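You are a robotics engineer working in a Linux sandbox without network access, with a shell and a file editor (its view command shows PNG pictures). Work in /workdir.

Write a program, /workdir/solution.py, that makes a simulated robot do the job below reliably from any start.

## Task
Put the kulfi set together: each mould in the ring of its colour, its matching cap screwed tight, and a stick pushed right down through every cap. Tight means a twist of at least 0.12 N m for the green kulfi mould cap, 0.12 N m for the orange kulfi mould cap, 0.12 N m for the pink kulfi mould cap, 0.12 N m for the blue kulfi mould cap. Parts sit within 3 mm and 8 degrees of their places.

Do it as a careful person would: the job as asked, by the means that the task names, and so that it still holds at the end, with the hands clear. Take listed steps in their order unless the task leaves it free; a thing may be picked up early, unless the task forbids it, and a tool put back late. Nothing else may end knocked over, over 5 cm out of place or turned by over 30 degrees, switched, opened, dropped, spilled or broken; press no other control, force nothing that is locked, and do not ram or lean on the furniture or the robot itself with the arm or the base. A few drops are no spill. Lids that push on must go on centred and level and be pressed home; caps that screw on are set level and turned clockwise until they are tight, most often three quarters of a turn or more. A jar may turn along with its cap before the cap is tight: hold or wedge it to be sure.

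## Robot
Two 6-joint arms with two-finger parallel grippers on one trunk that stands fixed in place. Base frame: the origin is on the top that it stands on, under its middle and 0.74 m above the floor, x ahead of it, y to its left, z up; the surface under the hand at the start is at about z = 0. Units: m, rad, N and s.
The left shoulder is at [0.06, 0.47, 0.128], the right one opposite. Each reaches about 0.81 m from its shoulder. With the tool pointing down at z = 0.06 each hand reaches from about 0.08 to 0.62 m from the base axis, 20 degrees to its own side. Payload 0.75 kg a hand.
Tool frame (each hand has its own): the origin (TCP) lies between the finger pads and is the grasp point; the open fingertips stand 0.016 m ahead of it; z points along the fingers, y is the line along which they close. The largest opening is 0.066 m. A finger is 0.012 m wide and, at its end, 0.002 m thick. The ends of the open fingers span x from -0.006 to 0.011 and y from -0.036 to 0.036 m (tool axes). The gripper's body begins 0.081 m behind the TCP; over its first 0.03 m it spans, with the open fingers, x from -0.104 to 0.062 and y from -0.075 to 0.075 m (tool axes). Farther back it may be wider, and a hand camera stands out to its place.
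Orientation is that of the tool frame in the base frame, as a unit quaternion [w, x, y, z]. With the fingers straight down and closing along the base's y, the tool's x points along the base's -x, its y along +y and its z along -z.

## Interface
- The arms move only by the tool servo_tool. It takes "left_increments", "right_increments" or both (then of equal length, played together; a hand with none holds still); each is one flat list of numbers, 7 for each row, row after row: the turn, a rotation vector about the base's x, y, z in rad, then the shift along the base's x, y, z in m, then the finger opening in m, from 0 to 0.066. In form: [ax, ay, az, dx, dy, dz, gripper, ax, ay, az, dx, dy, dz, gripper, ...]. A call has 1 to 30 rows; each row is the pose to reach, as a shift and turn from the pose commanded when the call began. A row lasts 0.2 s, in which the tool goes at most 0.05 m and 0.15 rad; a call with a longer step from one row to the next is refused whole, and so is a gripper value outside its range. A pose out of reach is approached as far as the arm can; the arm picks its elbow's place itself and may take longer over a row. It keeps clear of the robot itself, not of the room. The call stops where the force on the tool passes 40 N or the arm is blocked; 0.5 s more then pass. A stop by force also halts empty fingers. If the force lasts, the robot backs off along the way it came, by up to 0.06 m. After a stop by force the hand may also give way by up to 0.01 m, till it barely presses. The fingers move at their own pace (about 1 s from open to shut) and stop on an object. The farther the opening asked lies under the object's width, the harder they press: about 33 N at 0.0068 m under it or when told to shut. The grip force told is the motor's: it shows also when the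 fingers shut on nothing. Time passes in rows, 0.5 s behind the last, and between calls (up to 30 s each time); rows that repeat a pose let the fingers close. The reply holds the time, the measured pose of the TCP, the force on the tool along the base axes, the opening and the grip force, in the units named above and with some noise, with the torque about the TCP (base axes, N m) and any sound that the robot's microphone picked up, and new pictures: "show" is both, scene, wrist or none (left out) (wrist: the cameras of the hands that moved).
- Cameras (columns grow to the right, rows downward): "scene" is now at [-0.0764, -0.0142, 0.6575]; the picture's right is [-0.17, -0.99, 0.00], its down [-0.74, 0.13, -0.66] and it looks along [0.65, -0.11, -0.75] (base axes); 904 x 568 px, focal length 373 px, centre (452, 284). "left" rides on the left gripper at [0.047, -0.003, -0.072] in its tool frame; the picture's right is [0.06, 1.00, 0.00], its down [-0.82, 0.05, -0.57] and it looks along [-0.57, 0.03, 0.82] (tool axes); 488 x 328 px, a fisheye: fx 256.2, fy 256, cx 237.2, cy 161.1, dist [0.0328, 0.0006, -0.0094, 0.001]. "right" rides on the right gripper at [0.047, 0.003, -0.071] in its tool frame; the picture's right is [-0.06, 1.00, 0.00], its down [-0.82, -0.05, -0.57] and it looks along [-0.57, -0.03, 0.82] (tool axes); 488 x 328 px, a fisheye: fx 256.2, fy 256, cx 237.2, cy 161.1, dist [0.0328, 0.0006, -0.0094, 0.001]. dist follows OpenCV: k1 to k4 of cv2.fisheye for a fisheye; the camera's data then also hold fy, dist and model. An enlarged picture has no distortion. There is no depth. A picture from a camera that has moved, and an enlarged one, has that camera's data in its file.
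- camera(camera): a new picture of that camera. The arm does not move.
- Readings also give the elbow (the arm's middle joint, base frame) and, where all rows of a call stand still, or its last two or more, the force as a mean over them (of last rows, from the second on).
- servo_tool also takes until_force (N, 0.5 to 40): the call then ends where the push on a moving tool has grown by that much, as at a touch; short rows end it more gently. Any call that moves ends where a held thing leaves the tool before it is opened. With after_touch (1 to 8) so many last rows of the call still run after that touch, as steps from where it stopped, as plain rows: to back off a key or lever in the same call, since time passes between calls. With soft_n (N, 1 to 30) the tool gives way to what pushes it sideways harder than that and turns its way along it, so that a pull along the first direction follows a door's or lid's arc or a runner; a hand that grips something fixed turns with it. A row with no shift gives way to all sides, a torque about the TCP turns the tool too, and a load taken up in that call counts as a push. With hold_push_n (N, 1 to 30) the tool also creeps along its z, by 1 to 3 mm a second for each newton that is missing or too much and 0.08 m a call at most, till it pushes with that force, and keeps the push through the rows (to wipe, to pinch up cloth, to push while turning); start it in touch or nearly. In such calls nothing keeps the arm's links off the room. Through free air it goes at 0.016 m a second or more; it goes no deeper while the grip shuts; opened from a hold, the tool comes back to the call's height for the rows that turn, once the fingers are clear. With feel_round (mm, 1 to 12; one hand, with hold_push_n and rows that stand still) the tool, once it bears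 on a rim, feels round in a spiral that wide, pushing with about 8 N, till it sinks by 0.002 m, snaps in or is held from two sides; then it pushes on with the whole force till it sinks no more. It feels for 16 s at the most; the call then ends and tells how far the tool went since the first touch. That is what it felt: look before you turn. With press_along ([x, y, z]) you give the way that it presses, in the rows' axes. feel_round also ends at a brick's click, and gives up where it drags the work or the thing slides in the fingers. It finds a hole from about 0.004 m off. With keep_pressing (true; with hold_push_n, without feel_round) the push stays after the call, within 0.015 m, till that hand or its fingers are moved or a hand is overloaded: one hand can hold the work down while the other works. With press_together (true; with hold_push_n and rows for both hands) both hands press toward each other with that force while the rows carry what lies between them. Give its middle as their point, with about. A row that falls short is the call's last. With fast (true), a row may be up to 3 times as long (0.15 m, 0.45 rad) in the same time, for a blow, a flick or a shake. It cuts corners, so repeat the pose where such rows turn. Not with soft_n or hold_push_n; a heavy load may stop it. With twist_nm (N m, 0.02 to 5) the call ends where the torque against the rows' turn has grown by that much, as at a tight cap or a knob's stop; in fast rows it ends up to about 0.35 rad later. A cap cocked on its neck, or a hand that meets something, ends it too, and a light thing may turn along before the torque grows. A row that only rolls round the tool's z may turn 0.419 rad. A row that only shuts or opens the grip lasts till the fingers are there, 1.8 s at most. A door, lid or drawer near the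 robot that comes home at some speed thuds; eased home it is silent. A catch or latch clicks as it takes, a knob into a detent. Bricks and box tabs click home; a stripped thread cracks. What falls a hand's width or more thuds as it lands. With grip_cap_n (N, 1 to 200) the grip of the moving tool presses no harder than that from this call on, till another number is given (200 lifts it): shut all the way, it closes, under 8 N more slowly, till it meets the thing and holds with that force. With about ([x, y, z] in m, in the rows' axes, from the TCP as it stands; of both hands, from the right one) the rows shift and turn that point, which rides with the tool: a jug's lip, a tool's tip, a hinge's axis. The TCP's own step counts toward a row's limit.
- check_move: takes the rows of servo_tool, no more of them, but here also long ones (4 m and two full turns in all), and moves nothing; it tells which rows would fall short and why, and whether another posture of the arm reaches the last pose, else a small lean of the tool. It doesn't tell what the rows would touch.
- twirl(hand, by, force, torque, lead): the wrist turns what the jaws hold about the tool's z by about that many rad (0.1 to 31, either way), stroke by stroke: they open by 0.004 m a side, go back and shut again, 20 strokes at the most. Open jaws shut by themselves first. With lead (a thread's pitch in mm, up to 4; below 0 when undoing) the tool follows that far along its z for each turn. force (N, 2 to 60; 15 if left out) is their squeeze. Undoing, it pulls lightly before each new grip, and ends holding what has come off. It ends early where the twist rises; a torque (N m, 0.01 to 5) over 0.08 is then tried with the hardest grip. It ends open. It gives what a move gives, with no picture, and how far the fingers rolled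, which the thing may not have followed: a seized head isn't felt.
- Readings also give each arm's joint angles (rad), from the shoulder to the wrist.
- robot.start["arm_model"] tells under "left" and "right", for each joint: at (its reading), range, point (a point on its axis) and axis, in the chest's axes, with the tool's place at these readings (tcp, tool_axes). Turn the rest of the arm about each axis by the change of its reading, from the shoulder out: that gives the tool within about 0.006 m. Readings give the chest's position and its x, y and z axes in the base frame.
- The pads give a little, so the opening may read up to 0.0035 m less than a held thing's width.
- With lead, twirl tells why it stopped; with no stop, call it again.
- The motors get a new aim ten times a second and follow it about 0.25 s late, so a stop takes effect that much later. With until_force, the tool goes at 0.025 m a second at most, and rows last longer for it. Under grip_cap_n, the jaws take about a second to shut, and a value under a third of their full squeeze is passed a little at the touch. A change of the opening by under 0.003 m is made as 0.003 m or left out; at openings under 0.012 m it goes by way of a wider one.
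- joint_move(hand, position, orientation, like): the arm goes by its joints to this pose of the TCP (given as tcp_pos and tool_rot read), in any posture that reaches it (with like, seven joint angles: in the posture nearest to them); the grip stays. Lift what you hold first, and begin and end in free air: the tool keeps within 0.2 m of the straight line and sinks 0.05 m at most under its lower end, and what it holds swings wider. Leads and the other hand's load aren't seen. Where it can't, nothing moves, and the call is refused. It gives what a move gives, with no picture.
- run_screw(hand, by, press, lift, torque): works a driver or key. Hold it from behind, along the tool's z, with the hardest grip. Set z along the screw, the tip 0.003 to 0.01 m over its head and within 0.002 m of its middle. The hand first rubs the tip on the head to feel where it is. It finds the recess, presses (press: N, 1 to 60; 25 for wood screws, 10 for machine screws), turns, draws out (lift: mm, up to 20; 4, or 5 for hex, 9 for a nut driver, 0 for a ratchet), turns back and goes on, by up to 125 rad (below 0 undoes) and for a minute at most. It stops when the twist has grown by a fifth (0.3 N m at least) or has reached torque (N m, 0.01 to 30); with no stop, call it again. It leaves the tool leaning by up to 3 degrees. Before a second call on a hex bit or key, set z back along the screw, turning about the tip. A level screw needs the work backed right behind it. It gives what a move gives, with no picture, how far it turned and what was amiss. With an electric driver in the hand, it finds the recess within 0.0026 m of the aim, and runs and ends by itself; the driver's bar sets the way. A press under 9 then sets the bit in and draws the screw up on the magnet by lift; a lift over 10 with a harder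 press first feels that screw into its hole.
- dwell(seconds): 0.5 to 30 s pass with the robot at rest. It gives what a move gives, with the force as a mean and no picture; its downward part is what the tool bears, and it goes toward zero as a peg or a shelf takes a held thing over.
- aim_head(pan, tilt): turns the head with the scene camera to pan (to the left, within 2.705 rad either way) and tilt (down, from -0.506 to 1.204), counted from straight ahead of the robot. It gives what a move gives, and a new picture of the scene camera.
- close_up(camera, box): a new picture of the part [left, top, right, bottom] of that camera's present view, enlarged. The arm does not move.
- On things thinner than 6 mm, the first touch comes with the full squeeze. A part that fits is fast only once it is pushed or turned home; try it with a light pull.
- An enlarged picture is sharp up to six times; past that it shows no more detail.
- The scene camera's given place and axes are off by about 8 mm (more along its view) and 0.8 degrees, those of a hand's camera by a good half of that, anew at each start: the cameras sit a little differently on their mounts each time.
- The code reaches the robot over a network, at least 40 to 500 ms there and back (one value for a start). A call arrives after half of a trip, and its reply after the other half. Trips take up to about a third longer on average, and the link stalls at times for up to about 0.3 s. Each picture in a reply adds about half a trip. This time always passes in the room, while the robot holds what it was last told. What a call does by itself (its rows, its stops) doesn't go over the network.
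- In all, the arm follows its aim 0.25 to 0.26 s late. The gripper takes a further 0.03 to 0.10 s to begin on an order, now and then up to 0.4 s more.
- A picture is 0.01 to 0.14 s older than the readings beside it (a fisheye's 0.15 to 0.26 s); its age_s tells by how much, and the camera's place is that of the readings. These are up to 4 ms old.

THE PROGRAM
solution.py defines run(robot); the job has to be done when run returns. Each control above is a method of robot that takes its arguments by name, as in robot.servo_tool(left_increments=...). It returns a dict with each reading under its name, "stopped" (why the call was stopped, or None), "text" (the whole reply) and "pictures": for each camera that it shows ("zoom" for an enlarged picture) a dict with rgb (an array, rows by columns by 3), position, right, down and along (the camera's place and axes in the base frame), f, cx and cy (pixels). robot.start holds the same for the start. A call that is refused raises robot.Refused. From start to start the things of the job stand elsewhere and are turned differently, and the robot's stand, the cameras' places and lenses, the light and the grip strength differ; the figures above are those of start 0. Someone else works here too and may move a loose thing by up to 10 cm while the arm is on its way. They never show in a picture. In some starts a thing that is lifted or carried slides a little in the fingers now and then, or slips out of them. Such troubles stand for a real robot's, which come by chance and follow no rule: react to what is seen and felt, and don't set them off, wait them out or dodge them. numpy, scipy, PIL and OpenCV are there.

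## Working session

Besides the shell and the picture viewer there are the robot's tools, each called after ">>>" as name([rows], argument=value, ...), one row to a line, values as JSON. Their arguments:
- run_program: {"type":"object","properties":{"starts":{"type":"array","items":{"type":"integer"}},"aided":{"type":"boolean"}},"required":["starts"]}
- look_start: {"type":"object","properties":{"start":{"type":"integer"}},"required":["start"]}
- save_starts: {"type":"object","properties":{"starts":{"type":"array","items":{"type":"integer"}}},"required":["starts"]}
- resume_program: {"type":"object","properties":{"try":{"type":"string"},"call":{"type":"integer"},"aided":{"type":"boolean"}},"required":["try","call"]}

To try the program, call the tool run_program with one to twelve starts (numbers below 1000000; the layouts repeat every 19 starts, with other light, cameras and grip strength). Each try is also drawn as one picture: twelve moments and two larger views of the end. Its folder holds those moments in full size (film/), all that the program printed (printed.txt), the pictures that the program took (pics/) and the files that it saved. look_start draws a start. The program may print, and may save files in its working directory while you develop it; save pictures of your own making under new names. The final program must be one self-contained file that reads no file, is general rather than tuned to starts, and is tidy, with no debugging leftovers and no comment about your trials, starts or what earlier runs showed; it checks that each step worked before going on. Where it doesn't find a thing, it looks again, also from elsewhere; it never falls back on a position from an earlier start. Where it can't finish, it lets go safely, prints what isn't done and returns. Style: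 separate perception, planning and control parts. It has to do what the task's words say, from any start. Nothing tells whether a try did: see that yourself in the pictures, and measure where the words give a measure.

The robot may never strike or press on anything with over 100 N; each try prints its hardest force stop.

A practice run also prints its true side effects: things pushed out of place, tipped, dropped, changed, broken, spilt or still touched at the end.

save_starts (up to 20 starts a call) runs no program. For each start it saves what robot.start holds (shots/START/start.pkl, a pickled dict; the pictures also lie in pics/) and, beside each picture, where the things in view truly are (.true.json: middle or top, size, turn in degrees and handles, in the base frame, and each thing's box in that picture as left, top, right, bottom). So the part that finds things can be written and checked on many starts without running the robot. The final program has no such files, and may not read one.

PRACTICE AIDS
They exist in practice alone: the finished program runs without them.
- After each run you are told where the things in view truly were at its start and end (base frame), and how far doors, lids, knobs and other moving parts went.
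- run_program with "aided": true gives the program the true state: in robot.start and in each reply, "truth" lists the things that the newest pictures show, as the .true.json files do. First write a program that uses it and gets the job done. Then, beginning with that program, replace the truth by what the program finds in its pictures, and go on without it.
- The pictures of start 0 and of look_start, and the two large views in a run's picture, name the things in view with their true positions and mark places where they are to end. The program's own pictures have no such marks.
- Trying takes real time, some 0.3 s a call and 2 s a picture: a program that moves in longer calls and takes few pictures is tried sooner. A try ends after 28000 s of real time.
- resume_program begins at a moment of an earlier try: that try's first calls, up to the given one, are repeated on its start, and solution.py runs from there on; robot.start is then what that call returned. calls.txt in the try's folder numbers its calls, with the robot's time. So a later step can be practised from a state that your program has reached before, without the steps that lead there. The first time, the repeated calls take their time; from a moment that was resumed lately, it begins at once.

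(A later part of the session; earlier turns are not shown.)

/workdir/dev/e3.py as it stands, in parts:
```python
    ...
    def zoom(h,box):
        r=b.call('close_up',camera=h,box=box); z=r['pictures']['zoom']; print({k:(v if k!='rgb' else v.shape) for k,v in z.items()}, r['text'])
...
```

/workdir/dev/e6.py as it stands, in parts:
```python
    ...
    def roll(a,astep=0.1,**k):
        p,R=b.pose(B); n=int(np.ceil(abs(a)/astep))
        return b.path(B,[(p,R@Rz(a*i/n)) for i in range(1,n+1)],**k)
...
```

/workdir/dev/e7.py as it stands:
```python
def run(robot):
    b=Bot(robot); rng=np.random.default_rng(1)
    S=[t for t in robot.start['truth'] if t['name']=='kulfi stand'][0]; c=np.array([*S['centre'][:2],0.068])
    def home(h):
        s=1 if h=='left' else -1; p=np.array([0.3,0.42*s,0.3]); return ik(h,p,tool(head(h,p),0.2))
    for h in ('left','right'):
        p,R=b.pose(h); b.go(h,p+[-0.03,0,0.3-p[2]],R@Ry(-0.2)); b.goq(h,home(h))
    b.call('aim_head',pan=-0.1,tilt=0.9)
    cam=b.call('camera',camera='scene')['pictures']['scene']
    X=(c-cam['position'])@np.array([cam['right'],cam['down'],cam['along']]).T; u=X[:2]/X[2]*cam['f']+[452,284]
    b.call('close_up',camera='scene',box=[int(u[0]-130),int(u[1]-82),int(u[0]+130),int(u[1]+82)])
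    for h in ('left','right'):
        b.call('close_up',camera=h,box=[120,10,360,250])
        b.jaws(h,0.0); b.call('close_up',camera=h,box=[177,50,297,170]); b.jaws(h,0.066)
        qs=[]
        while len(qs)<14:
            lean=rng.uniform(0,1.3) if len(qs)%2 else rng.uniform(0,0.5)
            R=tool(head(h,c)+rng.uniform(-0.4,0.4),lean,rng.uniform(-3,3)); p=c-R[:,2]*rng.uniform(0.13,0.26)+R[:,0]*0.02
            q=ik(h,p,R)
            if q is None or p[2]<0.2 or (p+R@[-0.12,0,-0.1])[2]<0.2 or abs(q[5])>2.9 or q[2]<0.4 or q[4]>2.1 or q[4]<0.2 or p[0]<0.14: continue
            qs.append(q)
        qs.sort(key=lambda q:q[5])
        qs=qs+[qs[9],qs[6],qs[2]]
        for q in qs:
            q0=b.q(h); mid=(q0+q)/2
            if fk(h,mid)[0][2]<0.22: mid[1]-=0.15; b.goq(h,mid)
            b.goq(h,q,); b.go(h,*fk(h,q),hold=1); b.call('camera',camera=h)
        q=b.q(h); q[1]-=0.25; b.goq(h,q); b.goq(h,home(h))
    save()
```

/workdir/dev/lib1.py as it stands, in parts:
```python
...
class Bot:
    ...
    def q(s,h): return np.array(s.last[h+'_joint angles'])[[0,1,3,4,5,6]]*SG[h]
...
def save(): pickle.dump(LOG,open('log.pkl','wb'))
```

>>> run_program(starts=[0,3,8,12,15], aided=true)

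```text
start 0: the program ran to its end; ended at 187 s after 126 calls; force stops 0; side effects: none; picture: runs/013_start0/film.png
truly, at the start (base frame, m): kulfi stand middle [0.326, -0.035, 0.034], turned 87.0 degrees; green kulfi mould middle [0.336, -0.267, 0.051], turned -89.0 degrees; kulfi stick middle [0.198, -0.005, 0.079], turned -121.0 degrees; orange kulfi mould middle [0.353, 0.212, 0.051], turned -120.0 degrees; kulfi stick middle [0.179, -0.036, 0.079], turned -121.0 degrees; pink kulfi mould middle [0.487, 0.19, 0.051], turned -51.0 degrees; kulfi stick middle [0.16, -0.066, 0.079], turned -121.0 degrees; blue kulfi mould middle [0.36, -0.387, 0.051], turned -52.0 degrees; kulfi stick middle [0.142, -0.097, 0.079], turned -121.0 degrees; green kulfi mould cap middle [0.209, 0.149, 0.01], turned 156.0 degrees; orange kulfi mould cap middle [0.276, -0.441, 0.01], turned 9.0 degrees; pink kulfi mould cap middle [0.158, -0.196, 0.01], turned 125.0 degrees; blue kulfi mould cap middle [0.287, 0.306, 0.01], turned 172.0 degrees; leaflet middle [0.531, -0.151, 0.133], turned -94.0 degrees; stick block middle [0.169, -0.049, 0.018], turned -121.0 degrees
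truly, at the end (base frame, m): kulfi stand middle [0.326, -0.035, 0.034], turned 87.0 degrees; green kulfi mould middle [0.336, -0.267, 0.051], turned -89.0 degrees; kulfi stick middle [0.198, -0.005, 0.079], turned -121.0 degrees; orange kulfi mould middle [0.353, 0.212, 0.051], turned -120.0 degrees; kulfi stick middle [0.179, -0.036, 0.079], turned -121.0 degrees; pink kulfi mould middle [0.487, 0.19, 0.051], turned -51.0 degrees; kulfi stick middle [0.16, -0.066, 0.079], turned -121.0 degrees; blue kulfi mould middle [0.36, -0.387, 0.051], turned -52.0 degrees; kulfi stick middle [0.142, -0.097, 0.079], turned -121.0 degrees; green kulfi mould cap middle [0.209, 0.149, 0.01], turned 156.0 degrees; orange kulfi mould cap middle [0.276, -0.441, 0.01], turned 9.0 degrees; pink kulfi mould cap middle [0.158, -0.196, 0.01], turned 125.0 degrees; blue kulfi mould cap middle [0.287, 0.306, 0.01], turned 172.0 degrees; leaflet middle [0.531, -0.151, 0.133], turned -94.0 degrees
   # 3 servo_tool ['right hand out of reach, approached as far as the arm can: row 2 (row 2: the arm is stretched; short by 0.01 m and 0.017 rad)']

start 3: the program ran to its end; ended at 156 s after 124 calls; force stops 0; side effects: none; picture: runs/013_start3/film.png
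truly, at the start (base frame, m): kulfi stand middle [0.371, -0.03, 0.034], turned -96.0 degrees; green kulfi mould middle [0.517, -0.301, 0.051], turned -84.0 degrees; kulfi stick middle [0.251, -0.025, 0.079], turned -102.0 degrees; orange kulfi mould middle [0.422, 0.201, 0.051], turned -107.0 degrees; kulfi stick middle [0.243, -0.06, 0.079], turned -102.0 degrees; pink kulfi mould middle [0.467, 0.291, 0.051], turned -122.0 degrees; kulfi stick middle [0.236, -0.095, 0.079], turned -102.0 degrees; blue kulfi mould middle [0.31, -0.379, 0.051], turned -99.0 degrees; kulfi stick middle [0.228, -0.13, 0.079], turned -102.0 degrees; green kulfi mould cap middle [0.177, 0.106, 0.01], turned -76.0 degrees; orange kulfi mould cap middle [0.208, -0.374, 0.01], turned -18.0 degrees; pink kulfi mould cap middle [0.318, -0.304, 0.01], turned 170.0 degrees; blue kulfi mould cap middle [0.255, 0.385, 0.01], turned -164.0 degrees; stick block middle [0.238, -0.075, 0.018], turned -102.0 degrees; leaflet middle [0.598, -0.026, 0.133], turned -90.0 degrees
truly, at the end (base frame, m): kulfi stand middle [0.371, -0.03, 0.034], turned -96.0 degrees; green kulfi mould middle [0.517, -0.301, 0.051], turned -84.0 degrees; kulfi stick middle [0.251, -0.025, 0.079], turned -102.0 degrees; orange kulfi mould middle [0.422, 0.201, 0.051], turned -107.0 degrees; kulfi stick middle [0.243, -0.06, 0.079], turned -102.0 degrees; pink kulfi mould middle [0.467, 0.291, 0.051], turned -122.0 degrees; kulfi stick middle [0.236, -0.095, 0.079], turned -102.0 degrees; blue kulfi mould middle [0.31, -0.379, 0.051], turned -99.0 degrees; kulfi stick middle [0.228, -0.13, 0.079], turned -102.0 degrees; green kulfi mould cap middle [0.177, 0.106, 0.01], turned -76.0 degrees; orange kulfi mould cap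 middle [0.208, -0.374, 0.01], turned -18.0 degrees; pink kulfi mould cap middle [0.318, -0.304, 0.01], turned 170.0 degrees; blue kulfi mould cap middle [0.255, 0.385, 0.01], turned -164.0 degrees
   # 3 servo_tool ['right hand out of reach, approached as far as the arm can: row 2 (row 2: the arm is stretched; short by 0.01 m and 0.017 rad)']

start 8: the program ran to its end; ended at 157 s after 130 calls; force stops 0; side effects: none; picture: runs/013_start8/film.png
truly, at the start (base frame, m): kulfi stand middle [0.429, -0.084, 0.034], turned -108.0 degrees; green kulfi mould middle [0.332, -0.343, 0.051], turned -67.0 degrees; kulfi stick middle [0.26, 0.016, 0.079], turned -117.0 degrees; orange kulfi mould middle [0.376, 0.159, 0.051], turned -101.0 degrees; kulfi stick middle [0.243, -0.016, 0.079], turned -117.0 degrees; pink kulfi mould middle [0.427, 0.244, 0.051], turned -59.0 degrees; kulfi stick middle [0.227, -0.048, 0.079], turned -117.0 degrees; blue kulfi mould middle [0.387, -0.432, 0.051], turned -93.0 degrees; kulfi stick middle [0.21, -0.08, 0.079], turned -117.0 degrees; green kulfi mould cap middle [0.178, 0.117, 0.01], turned 172.0 degrees; orange kulfi mould cap middle [0.294, -0.442, 0.01], turned 59.0 degrees; pink kulfi mould cap middle [0.213, -0.17, 0.01], turned 139.0 degrees; blue kulfi mould cap middle [0.152, 0.275, 0.01], turned 175.0 degrees; stick block middle [0.234, -0.03, 0.018], turned -117.0 degrees; leaflet middle [0.657, -0.099, 0.133], turned -90.0 degrees
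truly, at the end (base frame, m): kulfi stand middle [0.429, -0.084, 0.034], turned -108.0 degrees; green kulfi mould middle [0.332, -0.343, 0.051], turned -67.0 degrees; kulfi stick middle [0.26, 0.016, 0.079], turned -117.0 degrees; orange kulfi mould middle [0.376, 0.159, 0.051], turned -101.0 degrees; kulfi stick middle [0.243, -0.016, 0.079], turned -117.0 degrees; pink kulfi mould middle [0.427, 0.244, 0.051], turned -59.0 degrees; kulfi stick middle [0.227, -0.048, 0.079], turned -117.0 degrees; blue kulfi mould middle [0.387, -0.432, 0.051], turned -93.0 degrees; kulfi stick middle [0.21, -0.08, 0.079], turned -117.0 degrees; green kulfi mould cap middle [0.178, 0.117, 0.01], turned 172.0 degrees; orange kulfi mould cap middle [0.294, -0.442, 0.01], turned 59.0 degrees; pink kulfi mould cap middle [0.213, -0.17, 0.01], turned 139.0 degrees; blue kulfi mould cap middle [0.152, 0.275, 0.01], turned 175.0 degrees

start 12: the program ran to its end; ended at 161 s after 129 calls; force stops 0; side effects: none; picture: runs/013_start12/film.png
truly, at the start (base frame, m): kulfi stand middle [0.25, 0.0, 0.034], turned -90.0 degrees; green kulfi mould middle [0.309, -0.265, 0.051], turned -78.0 degrees; kulfi stick middle [0.121, 0.063, 0.079], turned -96.0 degrees; orange kulfi mould middle [0.331, 0.263, 0.051], turned -117.0 degrees; kulfi stick middle [0.117, 0.027, 0.079], turned -96.0 degrees; pink kulfi mould middle [0.276, 0.388, 0.051], turned -85.0 degrees; kulfi stick middle [0.114, -0.008, 0.079], turned -96.0 degrees; blue kulfi mould middle [0.419, -0.282, 0.051], turned -99.0 degrees; kulfi stick middle [0.11, -0.044, 0.079], turned -96.0 degrees; green kulfi mould cap middle [0.031, 0.158, 0.01], turned -46.0 degrees; orange kulfi mould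 cap middle [0.218, -0.352, 0.01], turned 170.0 degrees; pink kulfi mould cap middle [0.15, -0.227, 0.01], turned -155.0 degrees; blue kulfi mould cap middle [0.128, 0.202, 0.01], turned -69.0 degrees
truly, at the end (base frame, m): kulfi stand middle [0.25, 0.0, 0.034], turned -90.0 degrees; green kulfi mould middle [0.309, -0.265, 0.051], turned -78.0 degrees; kulfi stick middle [0.121, 0.063, 0.079], turned -96.0 degrees; orange kulfi mould middle [0.331, 0.263, 0.051], turned -117.0 degrees; kulfi stick middle [0.117, 0.027, 0.079], turned -96.0 degrees; pink kulfi mould middle [0.276, 0.388, 0.051], turned -85.0 degrees; kulfi stick middle [0.114, -0.008, 0.079], turned -96.0 degrees; blue kulfi mould middle [0.419, -0.282, 0.051], turned -99.0 degrees; kulfi stick middle [0.11, -0.044, 0.079], turned -96.0 degrees; green kulfi mould cap middle [0.031, 0.158, 0.01], turned -46.0 degrees; orange kulfi mould cap middle [0.218, -0.352, 0.01], turned 170.0 degrees; pink kulfi mould cap middle [0.15, -0.227, 0.01], turned -155.0 degrees; blue kulfi mould cap middle [0.128, 0.202, 0.01], turned -69.0 degrees

start 15: the program ran to its end; ended at 201 s after 122 calls; force stops 0; side effects: none; picture: runs/013_start15/film.png
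truly, at the start (base frame, m): kulfi stand middle [0.297, -0.092, 0.034], turned -90.0 degrees; green kulfi mould middle [0.423, -0.292, 0.051], turned -89.0 degrees; kulfi stick middle [0.136, -0.102, 0.079], turned -95.0 degrees; orange kulfi mould middle [0.33, 0.162, 0.051], turned -68.0 degrees; kulfi stick middle [0.133, -0.138, 0.079], turned -95.0 degrees; pink kulfi mould middle [0.387, 0.243, 0.051], turned -109.0 degrees; kulfi stick middle [0.13, -0.174, 0.079], turned -95.0 degrees; blue kulfi mould middle [0.327, -0.348, 0.051], turned -109.0 degrees; kulfi stick middle [0.127, -0.21, 0.079], turned -95.0 degrees; green kulfi mould cap middle [0.148, 0.017, 0.01], turned 54.0 degrees; orange kulfi mould cap middle [0.239, -0.52, 0.01], turned -104.0 degrees; pink kulfi mould cap middle [0.149, -0.348, 0.01], turned -106.0 degrees; blue kulfi mould cap middle [0.117, 0.24, 0.01], turned 100.0 degrees; leaflet middle [0.479, -0.025, 0.133], turned -88.0 degrees; stick block middle [0.129, -0.154, 0.018], turned -95.0 degrees
truly, at the end (base frame, m): kulfi stand middle [0.297, -0.092, 0.034], turned -90.0 degrees; green kulfi mould middle [0.423, -0.292, 0.051], turned -89.0 degrees; kulfi stick middle [0.136, -0.102, 0.079], turned -95.0 degrees; orange kulfi mould middle [0.33, 0.162, 0.051], turned -68.0 degrees; kulfi stick middle [0.133, -0.138, 0.079], turned -95.0 degrees; pink kulfi mould middle [0.387, 0.243, 0.051], turned -109.0 degrees; kulfi stick middle [0.13, -0.174, 0.079], turned -95.0 degrees; blue kulfi mould middle [0.327, -0.348, 0.051], turned -109.0 degrees; kulfi stick middle [0.127, -0.21, 0.079], turned -95.0 degrees; green kulfi mould cap middle [0.148, 0.017, 0.01], turned 54.0 degrees; orange kulfi mould cap middle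 [0.239, -0.52, 0.01], turned -104.0 degrees; pink kulfi mould cap middle [0.149, -0.348, 0.01], turned -106.0 degrees; blue kulfi mould cap middle [0.117, 0.24, 0.01], turned 100.0 degrees; stick block middle [0.129, -0.154, 0.018], turned -95.0 degrees
```

```bash
ls /workdir/runs
```

```text
002_start1
003_start5
004_start5
005_start5
006_start5
007_start5
008_start5
009_start5
010_start5
011_start5
012_start5
013_start0
013_start12
013_start15
013_start3
013_start8
```

```bash
mkdir -p /workdir/src; cd /workdir; cat > src/10_geometry.py <<'E'
import math

import cv2
import numpy as np
from scipy.optimize import least_squares
from scipy.spatial.transform import Rotation

# ======================================================================================
# Geometry and the measures of the set (metres, radians, newtons)
# ======================================================================================

X, Y, UP = np.eye(3)
COLOURS = ("green", "orange", "pink", "blue")
HUES = {"green": 112, "orange": 25, "pink": 333, "blue": 218, "wood": 36}


def turn(vector):
    return Rotation.from_rotvec(vector).as_matrix()


def turn_vector(matrix):
    return Rotation.from_matrix(matrix).as_rotvec()


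def unit(v):
    return v / (np.linalg.norm(v, axis=-1, keepdims=True) + 1e-12)


def length(v):
    return float(np.linalg.norm(v))


def angle(a, b):
    return math.acos(np.clip(unit(a) @ unit(b), -1, 1))


def swing(a, b):
    """The shortest turn that takes direction a to direction b."""
    normal = np.cross(unit(a), unit(b))
    if length(normal) < 1e-6:
        normal = np.cross(a, Y if abs(unit(a)[1]) < 0.9 else X)
    return turn(unit(normal) * angle(a, b))


class Pose:
    """A place p and an orientation R."""

    def __init__(self, p=(0, 0, 0), R=np.eye(3)):
        self.p, self.R = np.array(p, float), np.array(R, float)

    def __matmul__(self, other):
        if isinstance(other, Pose):
            return Pose(self.p + self.R @ other.p, self.R @ other.R)
        return np.asarray(other) @ self.R.T + self.p

    def __add__(self, shift):
        return Pose(self.p + shift, self.R)

    @property
    def axis(self):
        return self.R[:, 2]

    def inverse(self):
        return Pose(-self.R.T @ self.p, self.R.T)

    def nudged(self, step):
        """Shifted by step[:3] and turned about its own origin by step[3:]."""
        return Pose(self.p + step[:3], turn(step[3:]) @ self.R)

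    def step_to(self, other):
        return np.r_[other.p - self.p, turn_vector(other.R @ self.R.T)]


def along(point, axis):
    return Pose(point, swing(UP, axis))


# A solid of revolution is a list of cone pieces (radius, height, radius, height) along its z.
# A mould's origin is in its mouth and z points to its tip; a cap's is in its open side and z
# points to its boss; a stick's is at its lower end.
MOULD_TOP = [(0.0219, 0, 0.0219, 0.0103), (0.0213, 0.0103, 0.0213, 0.0412), (0.0235, 0.0412, 0.0235, 0.044)]
MOULD = MOULD_TOP + [(0.0189, 0.044, 0.0098, 0.102)]
CAP = [(0.0257, 0, 0.0257, 0.0135), (0.0257, 0.0135, 0.025, 0.0142), (0.0071, 0.0142, 0.0071, 0.0205)]
STICK = [(0.003, 0, 0.003, 0.145)]
RING, RING_HOLE = [(0.0325, 0, 0.0325, 0)], [(0.0247, 0, 0.0247, 0)]
STAND_TOP, RING_PITCH = 0.068, 0.08


def ring_offset(colour):
    return X * RING_PITCH * (COLOURS.index(colour) - 1.5)

E
cat > src/20_view.py <<'E'

# ======================================================================================
# Perception: cameras, outlines and model fits
# ======================================================================================


def stated_pose(picture):
    u, _, vt = np.linalg.svd(np.array([picture["right"], picture["down"], picture["along"]]).T)
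    return Pose(picture["position"], u @ vt)


class View:
    """A white-balanced picture together with the model of the camera that took it."""

    def __init__(self, picture, pose, cast=1.0):
        self.pose = pose
        self.rgb = cv2.GaussianBlur((picture["rgb"] / 255.0 / cast).astype(np.float32), (0, 0), 0.7)
        self.hsv = cv2.cvtColor(self.rgb, cv2.COLOR_RGB2HSV)
        self.size = np.array(self.rgb.shape[1::-1])
        self.focal = np.array([picture["f"], picture.get("fy", picture["f"])])
        self.centre = np.array([picture["cx"], picture["cy"]]) - 0.5
        self.fisheye = np.array(picture["dist"]) if picture.get("model") == "fisheye" else None
        self._edges = {}

    def _bend(self, t):
        return t * (1 + sum(k * t ** (2 * i + 2) for i, k in enumerate(self.fisheye)))

    def project(self, points):
        c = self.pose.inverse() @ points
        if self.fisheye is None:
            flat = c[..., :2] / np.maximum(c[..., 2:], 1e-3)
        else:
            off_axis = np.arctan2(np.linalg.norm(c[..., :2], axis=-1, keepdims=True), c[..., 2:])
            flat = unit(c[..., :2]) * self._bend(np.minimum(off_axis, 1.5))
        return flat * self.focal + self.centre

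    def rays(self, pixels):
        flat = (np.asarray(pixels, float) - self.centre) / self.focal
        if self.fisheye is None:
            rays = np.concatenate([flat, np.ones_like(flat[..., :1])], -1)
        else:
            t = radius = np.linalg.norm(flat, axis=-1, keepdims=True)
            for _ in range(6):
                t = t - (self._bend(t) - radius)
            rays = np.concatenate([unit(flat) * np.sin(t), np.cos(t)], -1)
        return unit(rays) @ self.pose.R.T

    def on_level(self, pixels, z):
        """Where the rays through these pixels meet the level z (far away if they don't)."""
        rays = self.rays(pixels)
        return self.pose.p + rays * (z - self.pose.p[2]) / np.minimum(rays[..., 2:], -1e-3)

    def shows(self, points, margin=0):
        pixels = self.project(points)
        return np.all((pixels >= margin) & (pixels <= self.size - 1 - margin), axis=-1)

    def mask(self, colour):
        hue, saturation, value = np.moveaxis(self.hsv, -1, 0)
        off = np.abs((hue - HUES[colour] + 180) % 360 - 180)
        spread, least, most = {"green": (35, 0.25, 1), "orange": (16, 0.56, 1), "pink": (20, 0.27, 1),
                               "blue": (20, 0.33, 1), "wood": (9, 0.24, 0.6)}[colour]
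        chosen = (off < spread) & (saturation > least) & (saturation <= most) & (saturation * value > 0.07)
        return cv2.morphologyEx(chosen.astype(np.uint8), cv2.MORPH_OPEN, np.ones((2, 2), np.uint8))

    def edges(self, colour):
        """Rays through the borders of a colour's patches, and the outward normals there."""
        if colour not in self._edges:
            self._edges[colour] = self._find_edges(colour)
        return self._edges[colour]

    def _find_edges(self, colour):
        pixels, normals = [np.zeros((0, 2))], [np.zeros((0, 2))]
        for contour in cv2.findContours(self.mask(colour), cv2.RETR_LIST, cv2.CHAIN_APPROX_NONE)[0]:
            line = contour[:, 0].astype(float)
            if len(line) >= 16:
                tangent = unit(np.roll(line, -3, 0) - np.roll(line, 3, 0))
                pixels.append(line)
                normals.append(tangent[:, ::-1] * [-1, 1])
        pixels, normals = np.concatenate(pixels), np.concatenate(normals)
        inside = np.all((pixels > 3) & (pixels < self.size - 4), axis=1)
        pixels, normals = pixels[inside][:30000], normals[inside][:30000]
        if len(pixels):
            pixels = self._sharpen(colour, pixels, normals)
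        rays = self.rays(pixels)
        return rays, unit(self.rays(pixels + normals) - rays)

    def _sharpen(self, colour, pixels, normals):
        """Move edge pixels to where the colour's strength falls fastest."""
        pure = cv2.cvtColor(np.float32([[[HUES[colour], 1, 1]]]), cv2.COLOR_HSV2RGB)[0, 0]
        strength = self.rgb @ (pure - pure.mean())
        steps = np.arange(-3, 4.5, 0.5)
        probes = (pixels[:, None] + normals[:, None] * steps[:, None]).astype(np.float32)
        profile = cv2.remap(strength, probes[..., 0], probes[..., 1], cv2.INTER_LINEAR)
        fall = np.maximum(-np.diff(profile, axis=1), 0)
        weight = np.maximum(fall - 0.5 * fall.max(1, keepdims=True), 0) + 1e-9
        return pixels + normals * (weight @ (steps[1:] - 0.25) / weight.sum(1))[:, None]

    def silhouette(self, solid, pose):
        picture = np.zeros(self.size[::-1], np.uint8)
        for piece in solid:
            pixels = np.clip(self.project(pose @ rim_points([piece])), -2000, 3000)
            cv2.fillConvexPoly(picture, cv2.convexHull(np.int32(pixels * 8)), 1, shift=3)
        return picture


def rim_points(solid, count=24):
    a = np.linspace(0, 2 * math.pi, count, endpoint=False)
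    circle = np.stack([np.cos(a), np.sin(a), 0 * a], -1)
    return np.concatenate([circle * r + UP * h for r, h in np.reshape(solid, (-1, 2))])


def outline_gap(eye, rays, solid, pose):
    """How far rays pass outside a solid's outline, with the outline's normal and point there."""
    axis, index = pose.axis, np.arange(len(rays))
    cos = rays @ axis
    upward = unit(axis - cos[:, None] * rays + 1e-9)
    sideways = np.cross(rays, upward)
    sideways *= np.where(sideways @ (eye - pose.p) < 0, -1, 1)[:, None]
    u, v, sin, cos = (a[:, None] for a in (sideways @ (eye - pose.p), upward @ (eye - pose.p), upward @ axis, cos))
    gaps, normals, points = [], [], []
    for r0, h0, r1, h1 in solid:
        bearing = np.zeros(len(rays))
        for span in math.pi / 2 / 6.0 ** np.arange(4):
            tried = bearing[:, None] + span * np.linspace(-1, 1, 13)
            nu, nv = np.cos(tried), np.sin(tried)
            width = np.hypot(nu, cos * nv)
            gap = u * nu + v * nv - np.maximum(h0 * sin * nv + r0 * width, h1 * sin * nv + r1 * width)
            bearing = tried[index, gap.argmax(1)]
        normal = sideways * np.cos(bearing)[:, None] + upward * np.sin(bearing)[:, None]
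        radial, tangent = unit(normal - np.outer(normal @ axis, axis)), np.cross(rays, normal)
        first, edge = pose.p + h0 * axis + r0 * radial, (h1 - h0) * axis + (r1 - r0) * radial
        share = ((eye - first) * tangent).sum(1) / ((edge * tangent).sum(1) + 1e-12)
        gaps.append(gap.max(1))
        normals.append(normal)
        points.append(first + np.clip(share, 0, 1)[:, None] * edge)
    nearest = np.argmin(gaps, 0)
    return tuple(np.array(a)[nearest, index] for a in (gaps, normals, points))


class Part:
    """A solid of one colour within a rigid model; a hole has the colour outside it."""

    def __init__(self, colour, solid, place=Pose(), hole=False):
        self.colour, self.solid, self.place, self.sign = colour, solid, place, -1 if hole else 1

    def misfit(self, view, rays, outward, pose):
        gap, normal, point = outline_gap(view.pose.p, rays, self.solid, pose @ self.place)
        facing = self.sign * (normal * outward).sum(1) > 0.6
        return np.where(facing, gap, 1.0), normal, point


class Fit:
    """Fits a rigid model of coloured parts to the colour edges in one or more views.

    `loose` gives the spread of the guess in shift and turn (base axes); `gate` how far from
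    the guessed outline an edge may lie. `support` is the matched length of outline.
    """

    def __init__(self, views, parts, guess, loose, gate):
        self.pose, self.support, self.information = guess, 0.0, np.zeros((6, 6))
        sets = [s for view in views for part in parts for s in self._nearby(view, part, gate)]
        if not sets:
            return
        fine = max(0.0003, min(pixel for *_, pixel, _ in sets))
        prior = 1 / np.square(loose)
        for scale in np.r_[np.geomspace(max(gate, fine), fine, 9), fine, fine, fine]:
            information, pull, self.support = np.zeros((6, 6)), np.zeros(6), 0.0
            for view, part, rays, outward, pixel, stride in sets:
                gap, normal, point = part.misfit(view, rays, outward, self.pose)
                width = 2 * max(scale, pixel)
                weight = np.maximum(1 - (gap / width) ** 2, 0) ** 2
                self.support += (np.abs(gap) < width / 2).sum() * pixel * stride
                slope = np.c_[normal, np.cross(point - self.pose.p, normal)]
                weighted = slope.T * weight * min(1.0, pixel * stride / 0.002) / (width / 4) ** 2
                information += weighted @ slope
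                pull += weighted @ gap
            step = np.linalg.solve(information + np.diag(prior), pull + prior * self.pose.step_to(guess))
            self.pose, self.information = self.pose.nudged(step), information

    def _nearby(self, view, part, gate):
        rays, outward = view.edges(part.colour)
        rims = self.pose @ part.place @ rim_points(part.solid, 4)
        middle = rims.mean(0)
        miss = np.linalg.norm(np.cross(rays, middle - view.pose.p), axis=1)
        near = np.flatnonzero(miss < np.linalg.norm(rims - middle, axis=1).max() + 2 * gate)
        stride = 1 + len(near) // 400
        near = near[::stride]
        if len(near) > 5:
            yield view, part, rays[near], outward[near], length(middle - view.pose.p) / view.focal[0], stride


def spread(shift, height, tilt, spin=1e-3):
    return np.array([shift, shift, height, tilt, tilt, spin])


def stand_parts(holes=COLOURS):
    parts = [Part(c, RING, Pose(ring_offset(c))) for c in COLOURS]
    return parts + [Part(c, RING_HOLE, Pose(ring_offset(c)), hole=True) for c in holes]


def colour_cast(picture):
    """The tint that a camera gives to the grey of the table and the white of the stand."""
    pixels = picture["rgb"][::3, ::3].reshape(-1, 3) + 1.0
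    level = pixels.mean(1)
    pixels = pixels[(level > 0.6 * np.median(level)) & (pixels.max(1) < 245)]
    return np.median(pixels / pixels.mean(1, keepdims=True), 0)

E
cat > dev/util.py <<'E'
import json, pickle, glob, os, sys, re
from PIL import Image
np.set_printoptions(suppress=True,linewidth=200,precision=4)
def load(path):
    path=re.sub(r'\.(png|json)$','',path)
    d=json.load(open(path+'.json')); d['rgb']=np.array(Image.open(path+'.png').convert('RGB')); return d
def q2R(q): return Rotation.from_quat([q[1],q[2],q[3],q[0]]).as_matrix()
def truth0(s):
    T={}
    for c in ('scene','left','right'):
        for t in json.load(open(f'/workdir/shots/{s%19}/pics/000_{c}.true.json'))['things']:
            if t['name']=='kulfi stick': T.setdefault('sticks',set()).add(tuple(t['centre']))
            else: T[t['name']]=t
    return T
def overlay(view,items,edges=(),zoom=1):
    im=np.ascontiguousarray(np.clip(view.rgb*255,0,255).astype(np.uint8))
    im=cv2.resize(im,None,fx=zoom,fy=zoom,interpolation=cv2.INTER_CUBIC)
    for solid,pose in items:
        m=np.zeros(im.shape[:2],np.uint8)
        for piece in solid:
            px=(np.clip(view.project(pose@rim_points([piece],60)),-2000,3000)+0.5)*zoom-0.5
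            cv2.fillConvexPoly(m,cv2.convexHull(np.int32(px*8)),1,shift=3)
        cv2.drawContours(im,cv2.findContours(m,cv2.RETR_LIST,cv2.CHAIN_APPROX_NONE)[0],-1,(255,255,0),1)
    for c in edges:
        px=np.int32((view.project(view.pose.p+view.edges(c)[0])+0.5)*zoom); px=px[(px>=0).all(1)&(px<im.shape[1::-1]).all(1)]
        im[px[:,1],px[:,0]]=(0,255,255)
    return im
def sheet(ims,cols,out='/workdir/v/a.png',scale=1):
    h=max(i.shape[0] for i in ims); w=max(i.shape[1] for i in ims); rows=-(-len(ims)//cols)
    W=np.zeros((h*rows,w*cols,3),np.uint8)
    for k,i in enumerate(ims): W[k//cols*h:k//cols*h+i.shape[0],k%cols*w:k%cols*w+i.shape[1]]=i
    if scale!=1: W=cv2.resize(W,None,fx=scale,fy=scale,interpolation=cv2.INTER_AREA)
    Image.fromarray(W).save(out)
E
cat > dev/c1.py <<'E'
import time
for f in ('src/10_geometry.py','src/20_view.py','dev/util.py'): exec(open(f).read())
OUT={}
for s in (0,3,8,12,15):
    d=f'runs/013_start{s}'; L=pickle.load(open(d+'/log.pkl','rb')); T=truth0(s)['kulfi stand']
    S0=Pose([*T['centre'][:2],0.068],turn(UP*np.radians(T['yaw'])))
    files=sorted(glob.glob(d+'/pics/*.png')); files=[f for f in files if not os.path.basename(f).startswith('000')]
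    pl=[];last=None
    for n,(name,k,r,pics) in enumerate(L):
        if 'left_tcp_pos' in r: last=r
        if pics: pl.append((name,k,last))
    print(s,len(files),len(pl)); ims=[]; OUT[s]=[]
    cast={h:colour_cast(load(f'shots/{s}/pics/000_{h}')) for h in ('left','right','scene')}
    for f,(name,k,r) in zip(files,pl):
        if name!='camera' and not (name=='close_up' and k['camera']=='scene'): continue
        h=k['camera']; pic=load(f); v=View(pic,stated_pose(pic),cast[h]); t=time.time()
        F=Fit([v],stand_parts(),S0,spread(0.01,0.005,0.02,0.1),0.025)
        F=Fit([v],stand_parts(),F.pose,spread(0.02,0.02,0.1,0.1),0.005)
        OUT[s].append((h,r,v.pose.p,v.pose.R,F.pose.p,F.pose.R,F.information,F.support))
        st=S0.step_to(F.pose)
        if s==0: print(h,(st[:3]*1e3).round(1),np.degrees(st[3:]).round(2),round(F.support,2),round(time.time()-t,2))
        if h!='scene': ims.append(overlay(v,[(p.solid,F.pose@p.place) for p in stand_parts()]))
    if s==0: sheet(ims[::2][:16],4,scale=0.9)
pickle.dump(OUT,open('dev/cal.pkl','wb'))
E
python dev/c1.py
```

```text
0 41 41
scene [ -2.   -3.7 -10.9] [-0.33  0.11  0.1 ] 1.21 0.26
scene [ -2.3  -3.6 -10.5] [-0.35 -0.27  0.11] 1.21 0.31
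left [-13.4  -6.8   4. ] [-2.    1.61  1.82] 1.01 0.28
left [-12.   -8.8   8.8] [-1.95  1.42  1.83] 1.02 0.28
left [-8.9 -5.3 10.3] [-1.97  1.83  2.11] 1.2 0.33
left [-11.7  -1.3   3.8] [-1.74  1.47  1.74] 0.88 0.29
left [-10.   -1.6   5.3] [-1.51  1.11  1.32] 0.92 0.27
left [-11.8  -2.4   7.3] [-1.71  1.99  1.48] 0.89 0.21
left [-9.6  1.   4.6] [-1.6   1.89  1.9 ] 0.86 0.25
left [-11.3  -1.2   4.8] [-1.6   1.72  1.37] 0.88 0.21
left [-4.6  5.2  0.2] [-1.58  2.32  1.83] 1.02 0.26
left [-6.8 -0.3  5.6] [-1.26  1.49  1.11] 0.91 0.23
left [-2.4 -1.7  8.5] [-1.36  1.9   1.66] 1.01 0.26
left [-2.9 -2.7  6.7] [-1.75  1.52  1.9 ] 1.27 0.32
left [-0.2 -2.5  7.8] [-1.57  2.1   1.96] 1.19 0.33
left [-0.9 -3.9  7.8] [-1.42  1.73  1.56] 1.26 0.33
left [-6.9 -0.2  5.7] [-1.23  1.39  1.09] 0.93 0.19
left [-9.5  1.   4.2] [-1.65  1.85  1.9 ] 0.85 0.34
left [-8.9 -4.9 10.3] [-1.95  1.82  2.12] 1.15 0.48
right [ 1.8 -8.8 -6. ] [-0.68 -0.32 -1.4 ] 1.2 0.57
right [-0.9 -1.7 -7.7] [-0.22 -0.45 -0.15] 1.18 0.63
right [-5.   0.9 -8.6] [-0.72 -0.42 -0.41] 1.01 0.27
right [-3.1 -2.3 -4.6] [-0.52 -0.62 -1.13] 1.16 0.61
right [-0.4 -0.9 -5.3] [-0.34 -0.73 -1.19] 1.15 0.42
right [ 0.2  4.2 -4.1] [-0.35 -1.07 -1.21] 0.93 0.24
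right [ 0.   5.  -4.4] [-0.44 -0.95 -1.58] 0.94 0.22
right [ 3.5 11.4  1.3] [ 0.36 -1.3  -0.44] 0.74 0.25
right [ 7.   5.9 -2. ] [-0.99 -0.49 -0.19] 1.0 0.48
right [10.7  7.1 -3.3] [-0.58 -1.52 -1.12] 1.14 0.31
right [ 8.8 10.1  0.8] [-0.15 -1.52 -0.48] 1.06 0.32
right [12.6  5.5 -1.7] [-0.59 -1.35 -0.6 ] 1.21 0.33
right [15.6  4.  -1.7] [-0.4  -1.52 -1.03] 1.25 0.32
right [11.4  0.1 -0.6] [-0.02 -0.67 -0.09] 0.95 0.26
right [10.9  7.1 -3.4] [-0.6  -1.42 -1.15] 1.13 0.29
right [ 0.2  4.7 -4.2] [-0.46 -1.14 -1.58] 0.94 0.2
right [-5.1  1.1 -8.6] [-0.68 -0.39 -0.41] 1.03 0.21
3 41 41
8 41 41
12 41 41
15 41 41
```

View /workdir/v/a.png

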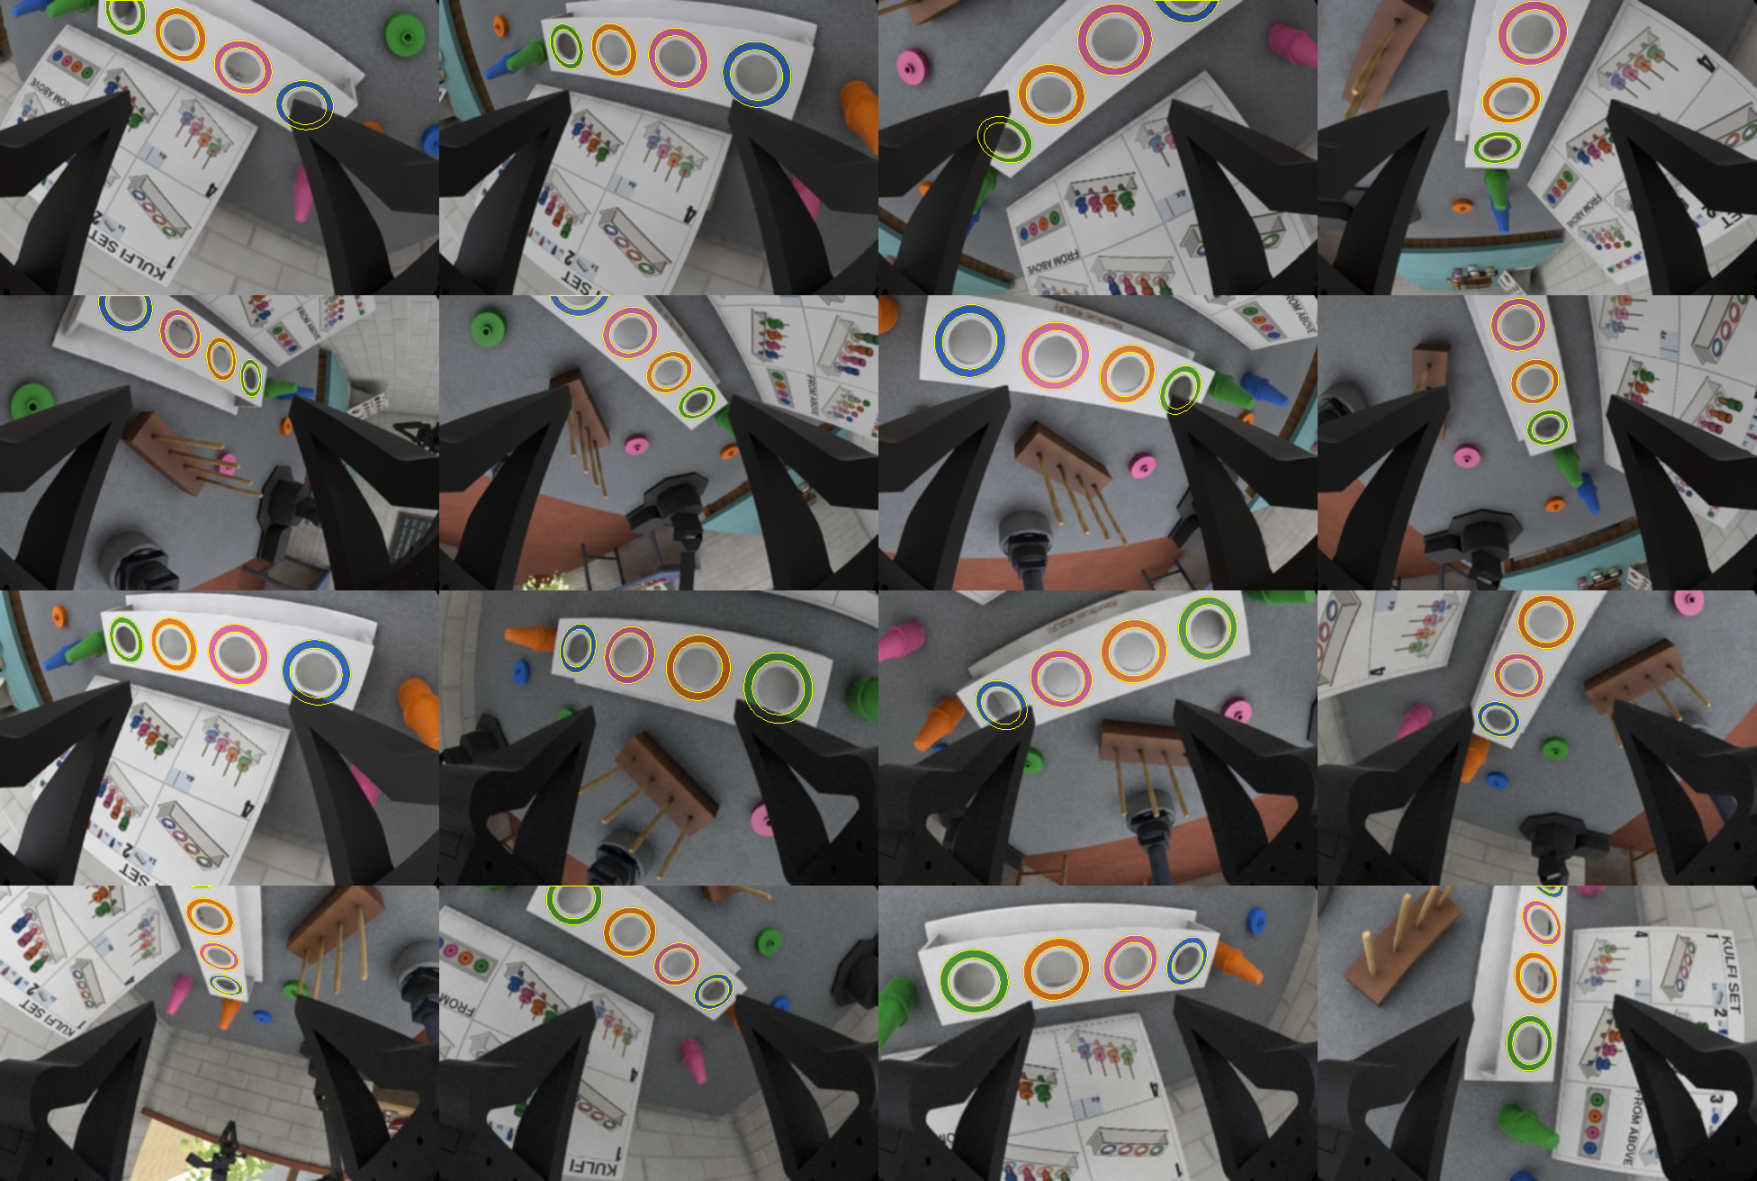

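```bash
cd /workdir; cat > dev/c2.py <<'E'
for f in ('src/10_geometry.py','src/20_view.py','dev/util.py'): exec(open(f).read())
OUT=pickle.load(open('dev/cal.pkl','rb'))
SH={'left':np.array([0.06,0.47,0.128]),'right':np.array([0.06,-0.47,0.128])}
SG={'left':np.array([-1,1,1,-1,1,-1.]),'right':np.ones(6)}
Ry=lambda a:turn([0,a,0]);Rz=lambda a:turn([0,0,a])
def chain(h,q):
    R0=Rz(q[0]);R1=R0@Ry(q[1]); R2=R1@Ry(q[2]); R3=R2@Rz(q[3]); R=R3@Ry(q[4])@Rz(q[5])
    e=SH[h]+R1@[0.0595,0,0.3]; w=e+0.3*R2[:,2]
    return [SH[h],SH[h],e,w,w,w],[UP,R0[:,1],R0[:,1],R2[:,2],R3[:,1],R[:,2]],Pose(w+0.2*R[:,2],R)
def fk(h,q): return chain(h,q)[2]
def grav(h,q):
    P,A,T=chain(h,q); ms=[(1,0.8,(P[1]+P[2])/2),(2,0.75,(P[2]+P[3])/2),(4,0.15,P[3]+0.04*T.axis),(5,0.6,T@[-0.012,0,-0.1])]
    return np.array([sum(np.cross(c-P[j],-UP*9.81*m)@A[j] for k,m,c in ms if k>=j) for j in range(6)])
def getq(r,h): return np.array(r[h+'_joint angles'])[[0,1,3,4,5,6]]*SG[h]
if __name__=='__main__':
 for s,obs in OUT.items():
  T=truth0(s)['kulfi stand']; S0=Pose([*T['centre'][:2],0.068],turn(UP*np.radians(T['yaw'])))
  for h in ('left','right'):
    D=[]
    for hh,r,cp,cR,sp,sR,I,sup in obs:
        if hh!=h: continue
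        q=getq(r,h); tool=Pose(r[h+'_tcp_pos'],q2R(r[h+'_tool_rot'])); cam=Pose(cp,cR)
        D.append((q,fk(h,q),tool,cam,Pose(sp,sR),I,grav(h,q)))
    M=[(d[1].inverse()@d[3]) for d in D]; M0=Pose(np.mean([m.p for m in M],0),Rotation.from_matrix([m.R for m in M]).mean().as_matrix())
    def res(x,mode,raw=False):
        out=[]
        for q,Tq,tool,cam,S,I,g in D:
            dq=x[:6]+(x[18:24]*g if mode>=1 else 0)+(x[24:30]*np.tanh(g/0.03) if mode>=2 else 0)
            est=fk(h,q+dq)@M0.nudged(x[6:12])@cam.inverse()@S
            e=S0.nudged(np.r_[x[12:14],0,0,0,x[14]]).step_to(est)
            out.append(e*np.r_[[1e3]*3,[57.3]*3] if raw else e/np.r_[[0.0005]*3,[0.002]*3])
        if raw: return np.array(out)
        return np.r_[np.ravel(out),x[:6]/0.05,x[6:9]/0.005,x[9:12]/0.01,x[12:14]/0.0005,x[14]/0.006,x[15:18],x[18:24]/0.03,x[24:30]/0.03]
    for mode in (0,1,2):
        r=least_squares(res,np.zeros(30),args=(mode,),x_scale=0.01,loss='soft_l1',f_scale=2); x=r.x; e=res(x,mode,1)
        print(s,h[0],mode,'rms',e.std(0).round(2),'dq',np.degrees(x[:6]).round(1),'M',(x[6:9]*1e3).round(1),np.degrees(x[9:12]).round(1),*(['k',np.degrees(x[19:24]).round(2)] if mode else []),*(['b',np.degrees(x[27:30]).round(2)] if mode>1 else []))
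E
python dev/c2.py
```

```text
0 l 0 rms [0.47 0.31 0.52 0.14 0.24 0.06] dq [-0.3  0.1  0.2  1.8  0.4  1.5] M [-5.3  1.1  3.5] [-0.2 -0.   0. ]
0 l 1 rms [0.58 0.33 0.44 0.11 0.21 0.07] dq [-0.4  0.5 -1.3  1.8  0.6  1.4] M [-5.4  1.2  4.2] [-0.2 -0.   0. ] k [-0.02  0.31  0.56 -0.04  0.95]
0 l 2 rms [0.58 0.33 0.44 0.11 0.21 0.07] dq [-0.4  0.4 -1.   1.8  0.5  1.4] M [-5.4  1.2  4.2] [-0.2 -0.   0. ] k [-0.02  0.31  0.41 -0.04  0.15] b [0.02 0.11 0.05]
0 r 0 rms [0.3  0.4  0.34 0.09 0.2  0.08] dq [-0.5  0.   0.   1.6  0.1 -1.1] M [ 6.  -5.1 -4.8] [-0.1  0.3  0. ]
0 r 1 rms [0.37 0.35 0.28 0.09 0.18 0.07] dq [-0.5 -0.2 -0.4  1.6  0.1 -1.1] M [ 6.  -5.1 -4.5] [-0.1  0.3  0. ] k [ 0.02  0.11 -0.07  0.27  0.46]
0 r 2 rms [0.38 0.35 0.29 0.09 0.18 0.06] dq [-0.5 -0.1 -0.2  1.6  0.1 -1.1] M [ 6.  -5.1 -4.5] [-0.1  0.3  0. ] k [ 0.02  0.09 -0.23  0.3  -0.35] b [ 0.03 -0.03  0.06]
3 l 0 rms [0.41 0.39 0.68 0.12 0.18 0.08] dq [-1.3  0.3 -0.5  1.2 -2.3 -0.8] M [-4.8 -1.6  8.2] [-0.1 -0.1 -0. ]
3 l 1 rms [0.55 0.35 0.71 0.17 0.12 0.08] dq [-1.2 -0.6  0.7  1.2 -2.4 -0.8] M [-5.  -1.6 10.2] [-0.1 -0.1 -0. ] k [ 0.05 -0.2   0.99  0.64 -0.1 ]
3 l 2 rms [0.44 0.32 0.76 0.16 0.12 0.08] dq [-1.2 -0.4  0.5  1.2 -1.7 -0.8] M [-5.  -1.6 10.2] [-0.1 -0.1 -0. ] k [ 0.05 -0.2   1.56  0.66  0.13] b [-0.08 -0.68 -0.01]
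3 r 0 rms [0.31 0.43 0.43 0.11 0.15 0.05] dq [ 0.8  0.2 -0.1 -3.2  1.  -4.4] M [ 0.4 -1.5 -0.4] [-0.3  0.3 -0.1]
3 r 1 rms [0.28 0.39 0.34 0.08 0.16 0.06] dq [ 0.9  1.  -2.3 -3.2  1.1 -4.5] M [ 0.4 -1.4 -0.7] [-0.3  0.3 -0.1] k [-0.04  0.46 -0.42 -0.18  0.36]
3 r 2 rms [0.28 0.39 0.34 0.08 0.16 0.06] dq [ 0.9  0.7 -1.8 -3.2  1.1 -4.5] M [ 0.4 -1.4 -0.7] [-0.3  0.3 -0.1] k [-0.04  0.47 -0.4  -0.19  0.31] b [-0.  0.  0.]
8 l 0 rms [0.54 0.34 0.58 0.09 0.11 0.06] dq [ 0.8  0.7 -0.8 -1.1  1.9  1.3] M [ 3.6  1.6 -7.4] [ 0.  -0.2  0. ]
8 l 1 rms [0.54 0.35 0.55 0.08 0.12 0.06] dq [ 0.7  1.  -1.5 -1.1  1.9  1.2] M [ 3.6  1.5 -7.9] [-0.  -0.2  0. ] k [-0.02  0.12 -0.13  0.06  1.26]
8 l 2 rms [0.52 0.35 0.56 0.08 0.11 0.07] dq [ 0.7  0.7 -1.1 -1.1  1.4  1.2] M [ 3.6  1.5 -7.9] [-0.  -0.2  0. ] k [-0.02  0.12 -0.43  0.11  0.17] b [0.05 0.49 0.07]
8 r 0 rms [0.44 0.34 0.52 0.16 0.17 0.06] dq [ 1.6  0.4 -0.3 -4.2 -0.3 -1.7] M [-2.4  0.7  4.1] [ 0.2 -0.2 -0.1]
8 r 1 rms [0.45 0.36 0.51 0.15 0.17 0.05] dq [ 1.6  0.4  0.2 -4.2 -0.4 -1.7] M [-2.5  0.7  4.4] [ 0.2 -0.2 -0.1] k [-0.01 -0.17  0.47  0.52  0.69]
8 r 2 rms [0.44 0.36 0.51 0.15 0.16 0.05] dq [ 1.6  0.3  0.2 -4.2  0.  -1.7] M [-2.5  0.7  4.5] [ 0.2 -0.2 -0.1] k [-0.01 -0.18  0.5   0.58 -0.05] b [-0.   -0.4   0.08]
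12 l 0 rms [0.34 0.42 0.33 0.1  0.19 0.07] dq [ 0.3  0.4  0.2 -0.5  0.2  1.1] M [ 5.1 -0.8  0. ] [ 0.  -0.1  0. ]
12 l 1 rms [0.37 0.39 0.34 0.09 0.15 0.08] dq [ 0.3  0.  -0.9 -0.5  0.3  1.2] M [ 5.1 -0.7  0.7] [ 0.  -0.1  0.1] k [ 0.04  0.31  0.58 -0.25  0.52]
12 l 2 rms [0.37 0.39 0.35 0.09 0.15 0.08] dq [ 0.3  0.  -0.7 -0.5  0.3  1.2] M [ 5.1 -0.7  0.7] [ 0.  -0.1  0.1] k [ 0.04  0.33  0.55 -0.31  0.18] b [0.01 0.04 0.02]
12 r 0 rms [0.41 0.35 0.4  0.08 0.23 0.09] dq [ 0.8  0.4  0.  -2.8 -0.   0.5] M [-2.6  3.6 -4.9] [ 0.3 -0.1 -0. ]
12 r 1 rms [0.42 0.32 0.34 0.11 0.21 0.08] dq [ 0.8  0.6 -1.3 -2.8  0.1  0.5] M [-2.7  3.5 -4.5] [ 0.2 -0.1 -0. ] k [-0.01  0.27  0.1   0.11  1.09]
12 r 2 rms [0.47 0.32 0.34 0.11 0.2  0.08] dq [ 0.8  0.5 -1.  -2.8  0.1  0.5] M [-2.8  3.5 -4.6] [ 0.2 -0.1 -0. ] k [-0.01  0.3  -0.22  0.01 -0.24] b [0.06 0.06 0.09]
15 l 0 rms [0.41 0.43 0.76 0.15 0.2  0.08] dq [ 1.4 -0.3  0.1 -3.3  1.6 -1. ] M [-2.4  1.9  7.7] [-0.1  0.3 -0.1]
15 l 1 rms [0.46 0.42 0.75 0.16 0.17 0.08] dq [ 1.4 -0.4 -0.3 -3.2  1.5 -1.1] M [-2.5  1.9  8.3] [-0.1  0.3 -0.1] k [0.01 0.1  0.37 0.49 1.17]
15 l 2 rms [0.48 0.42 0.74 0.16 0.16 0.08] dq [ 1.4 -0.3 -0.2 -3.2  1.1 -1.1] M [-2.5  1.9  8.3] [-0.1  0.3 -0.1] k [0.01 0.09 0.02 0.48 0.16] b [0.05 0.4  0.06]
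15 r 0 rms [0.31 0.44 0.45 0.16 0.19 0.08] dq [ 1.4  0.4 -0.2 -4.8  1.  -2.1] M [-4.2  2.  -0.5] [ 0.3  0.2 -0.1]
15 r 1 rms [0.31 0.43 0.43 0.18 0.19 0.08] dq [ 1.6  0.8 -3.4 -4.8  1.3 -2.1] M [-4.2  2.   0.2] [ 0.3  0.2 -0.1] k [-0.    0.76 -0.15 -0.49  0.85]
15 r 2 rms [0.3  0.42 0.43 0.19 0.19 0.07] dq [ 1.6  0.6 -2.7 -4.8  1.3 -2.1] M [-4.3  2.   0.3] [ 0.3  0.2 -0.1] k [-0.    0.83 -0.18 -0.61  0.01] b [0.01 0.03 0.07]
```

```bash
cd /workdir; cat > dev/c3.py <<'E'
exec(open('dev/c2.py').read().split("if __name__")[0])
ims=[]
for s in (0,3,8,12,15):
    z=sorted(glob.glob(f'runs/013_start{s}/pics/*zoom.png'))
    ims+=[load(z[i])['rgb'] for i in (1,3)]
ims+=[load(z[i])['rgb'] for i in (2,4)]
print({k:v for k,v in load(z[1]).items() if k!='rgb'})
sheet(ims,4,scale=0.9)
E
python dev/c3.py
```

```text
{'position': [0.2403, 0.431, 0.3637], 'right': [0.1389, 0.9899, -0.0277], 'down': [0.6788, -0.0748, 0.7305], 'along': [0.7211, -0.1202, -0.6823], 'f': 429.1, 'cx': 237.1, 'cy': 314.8, 'age_s': 0.172}
```

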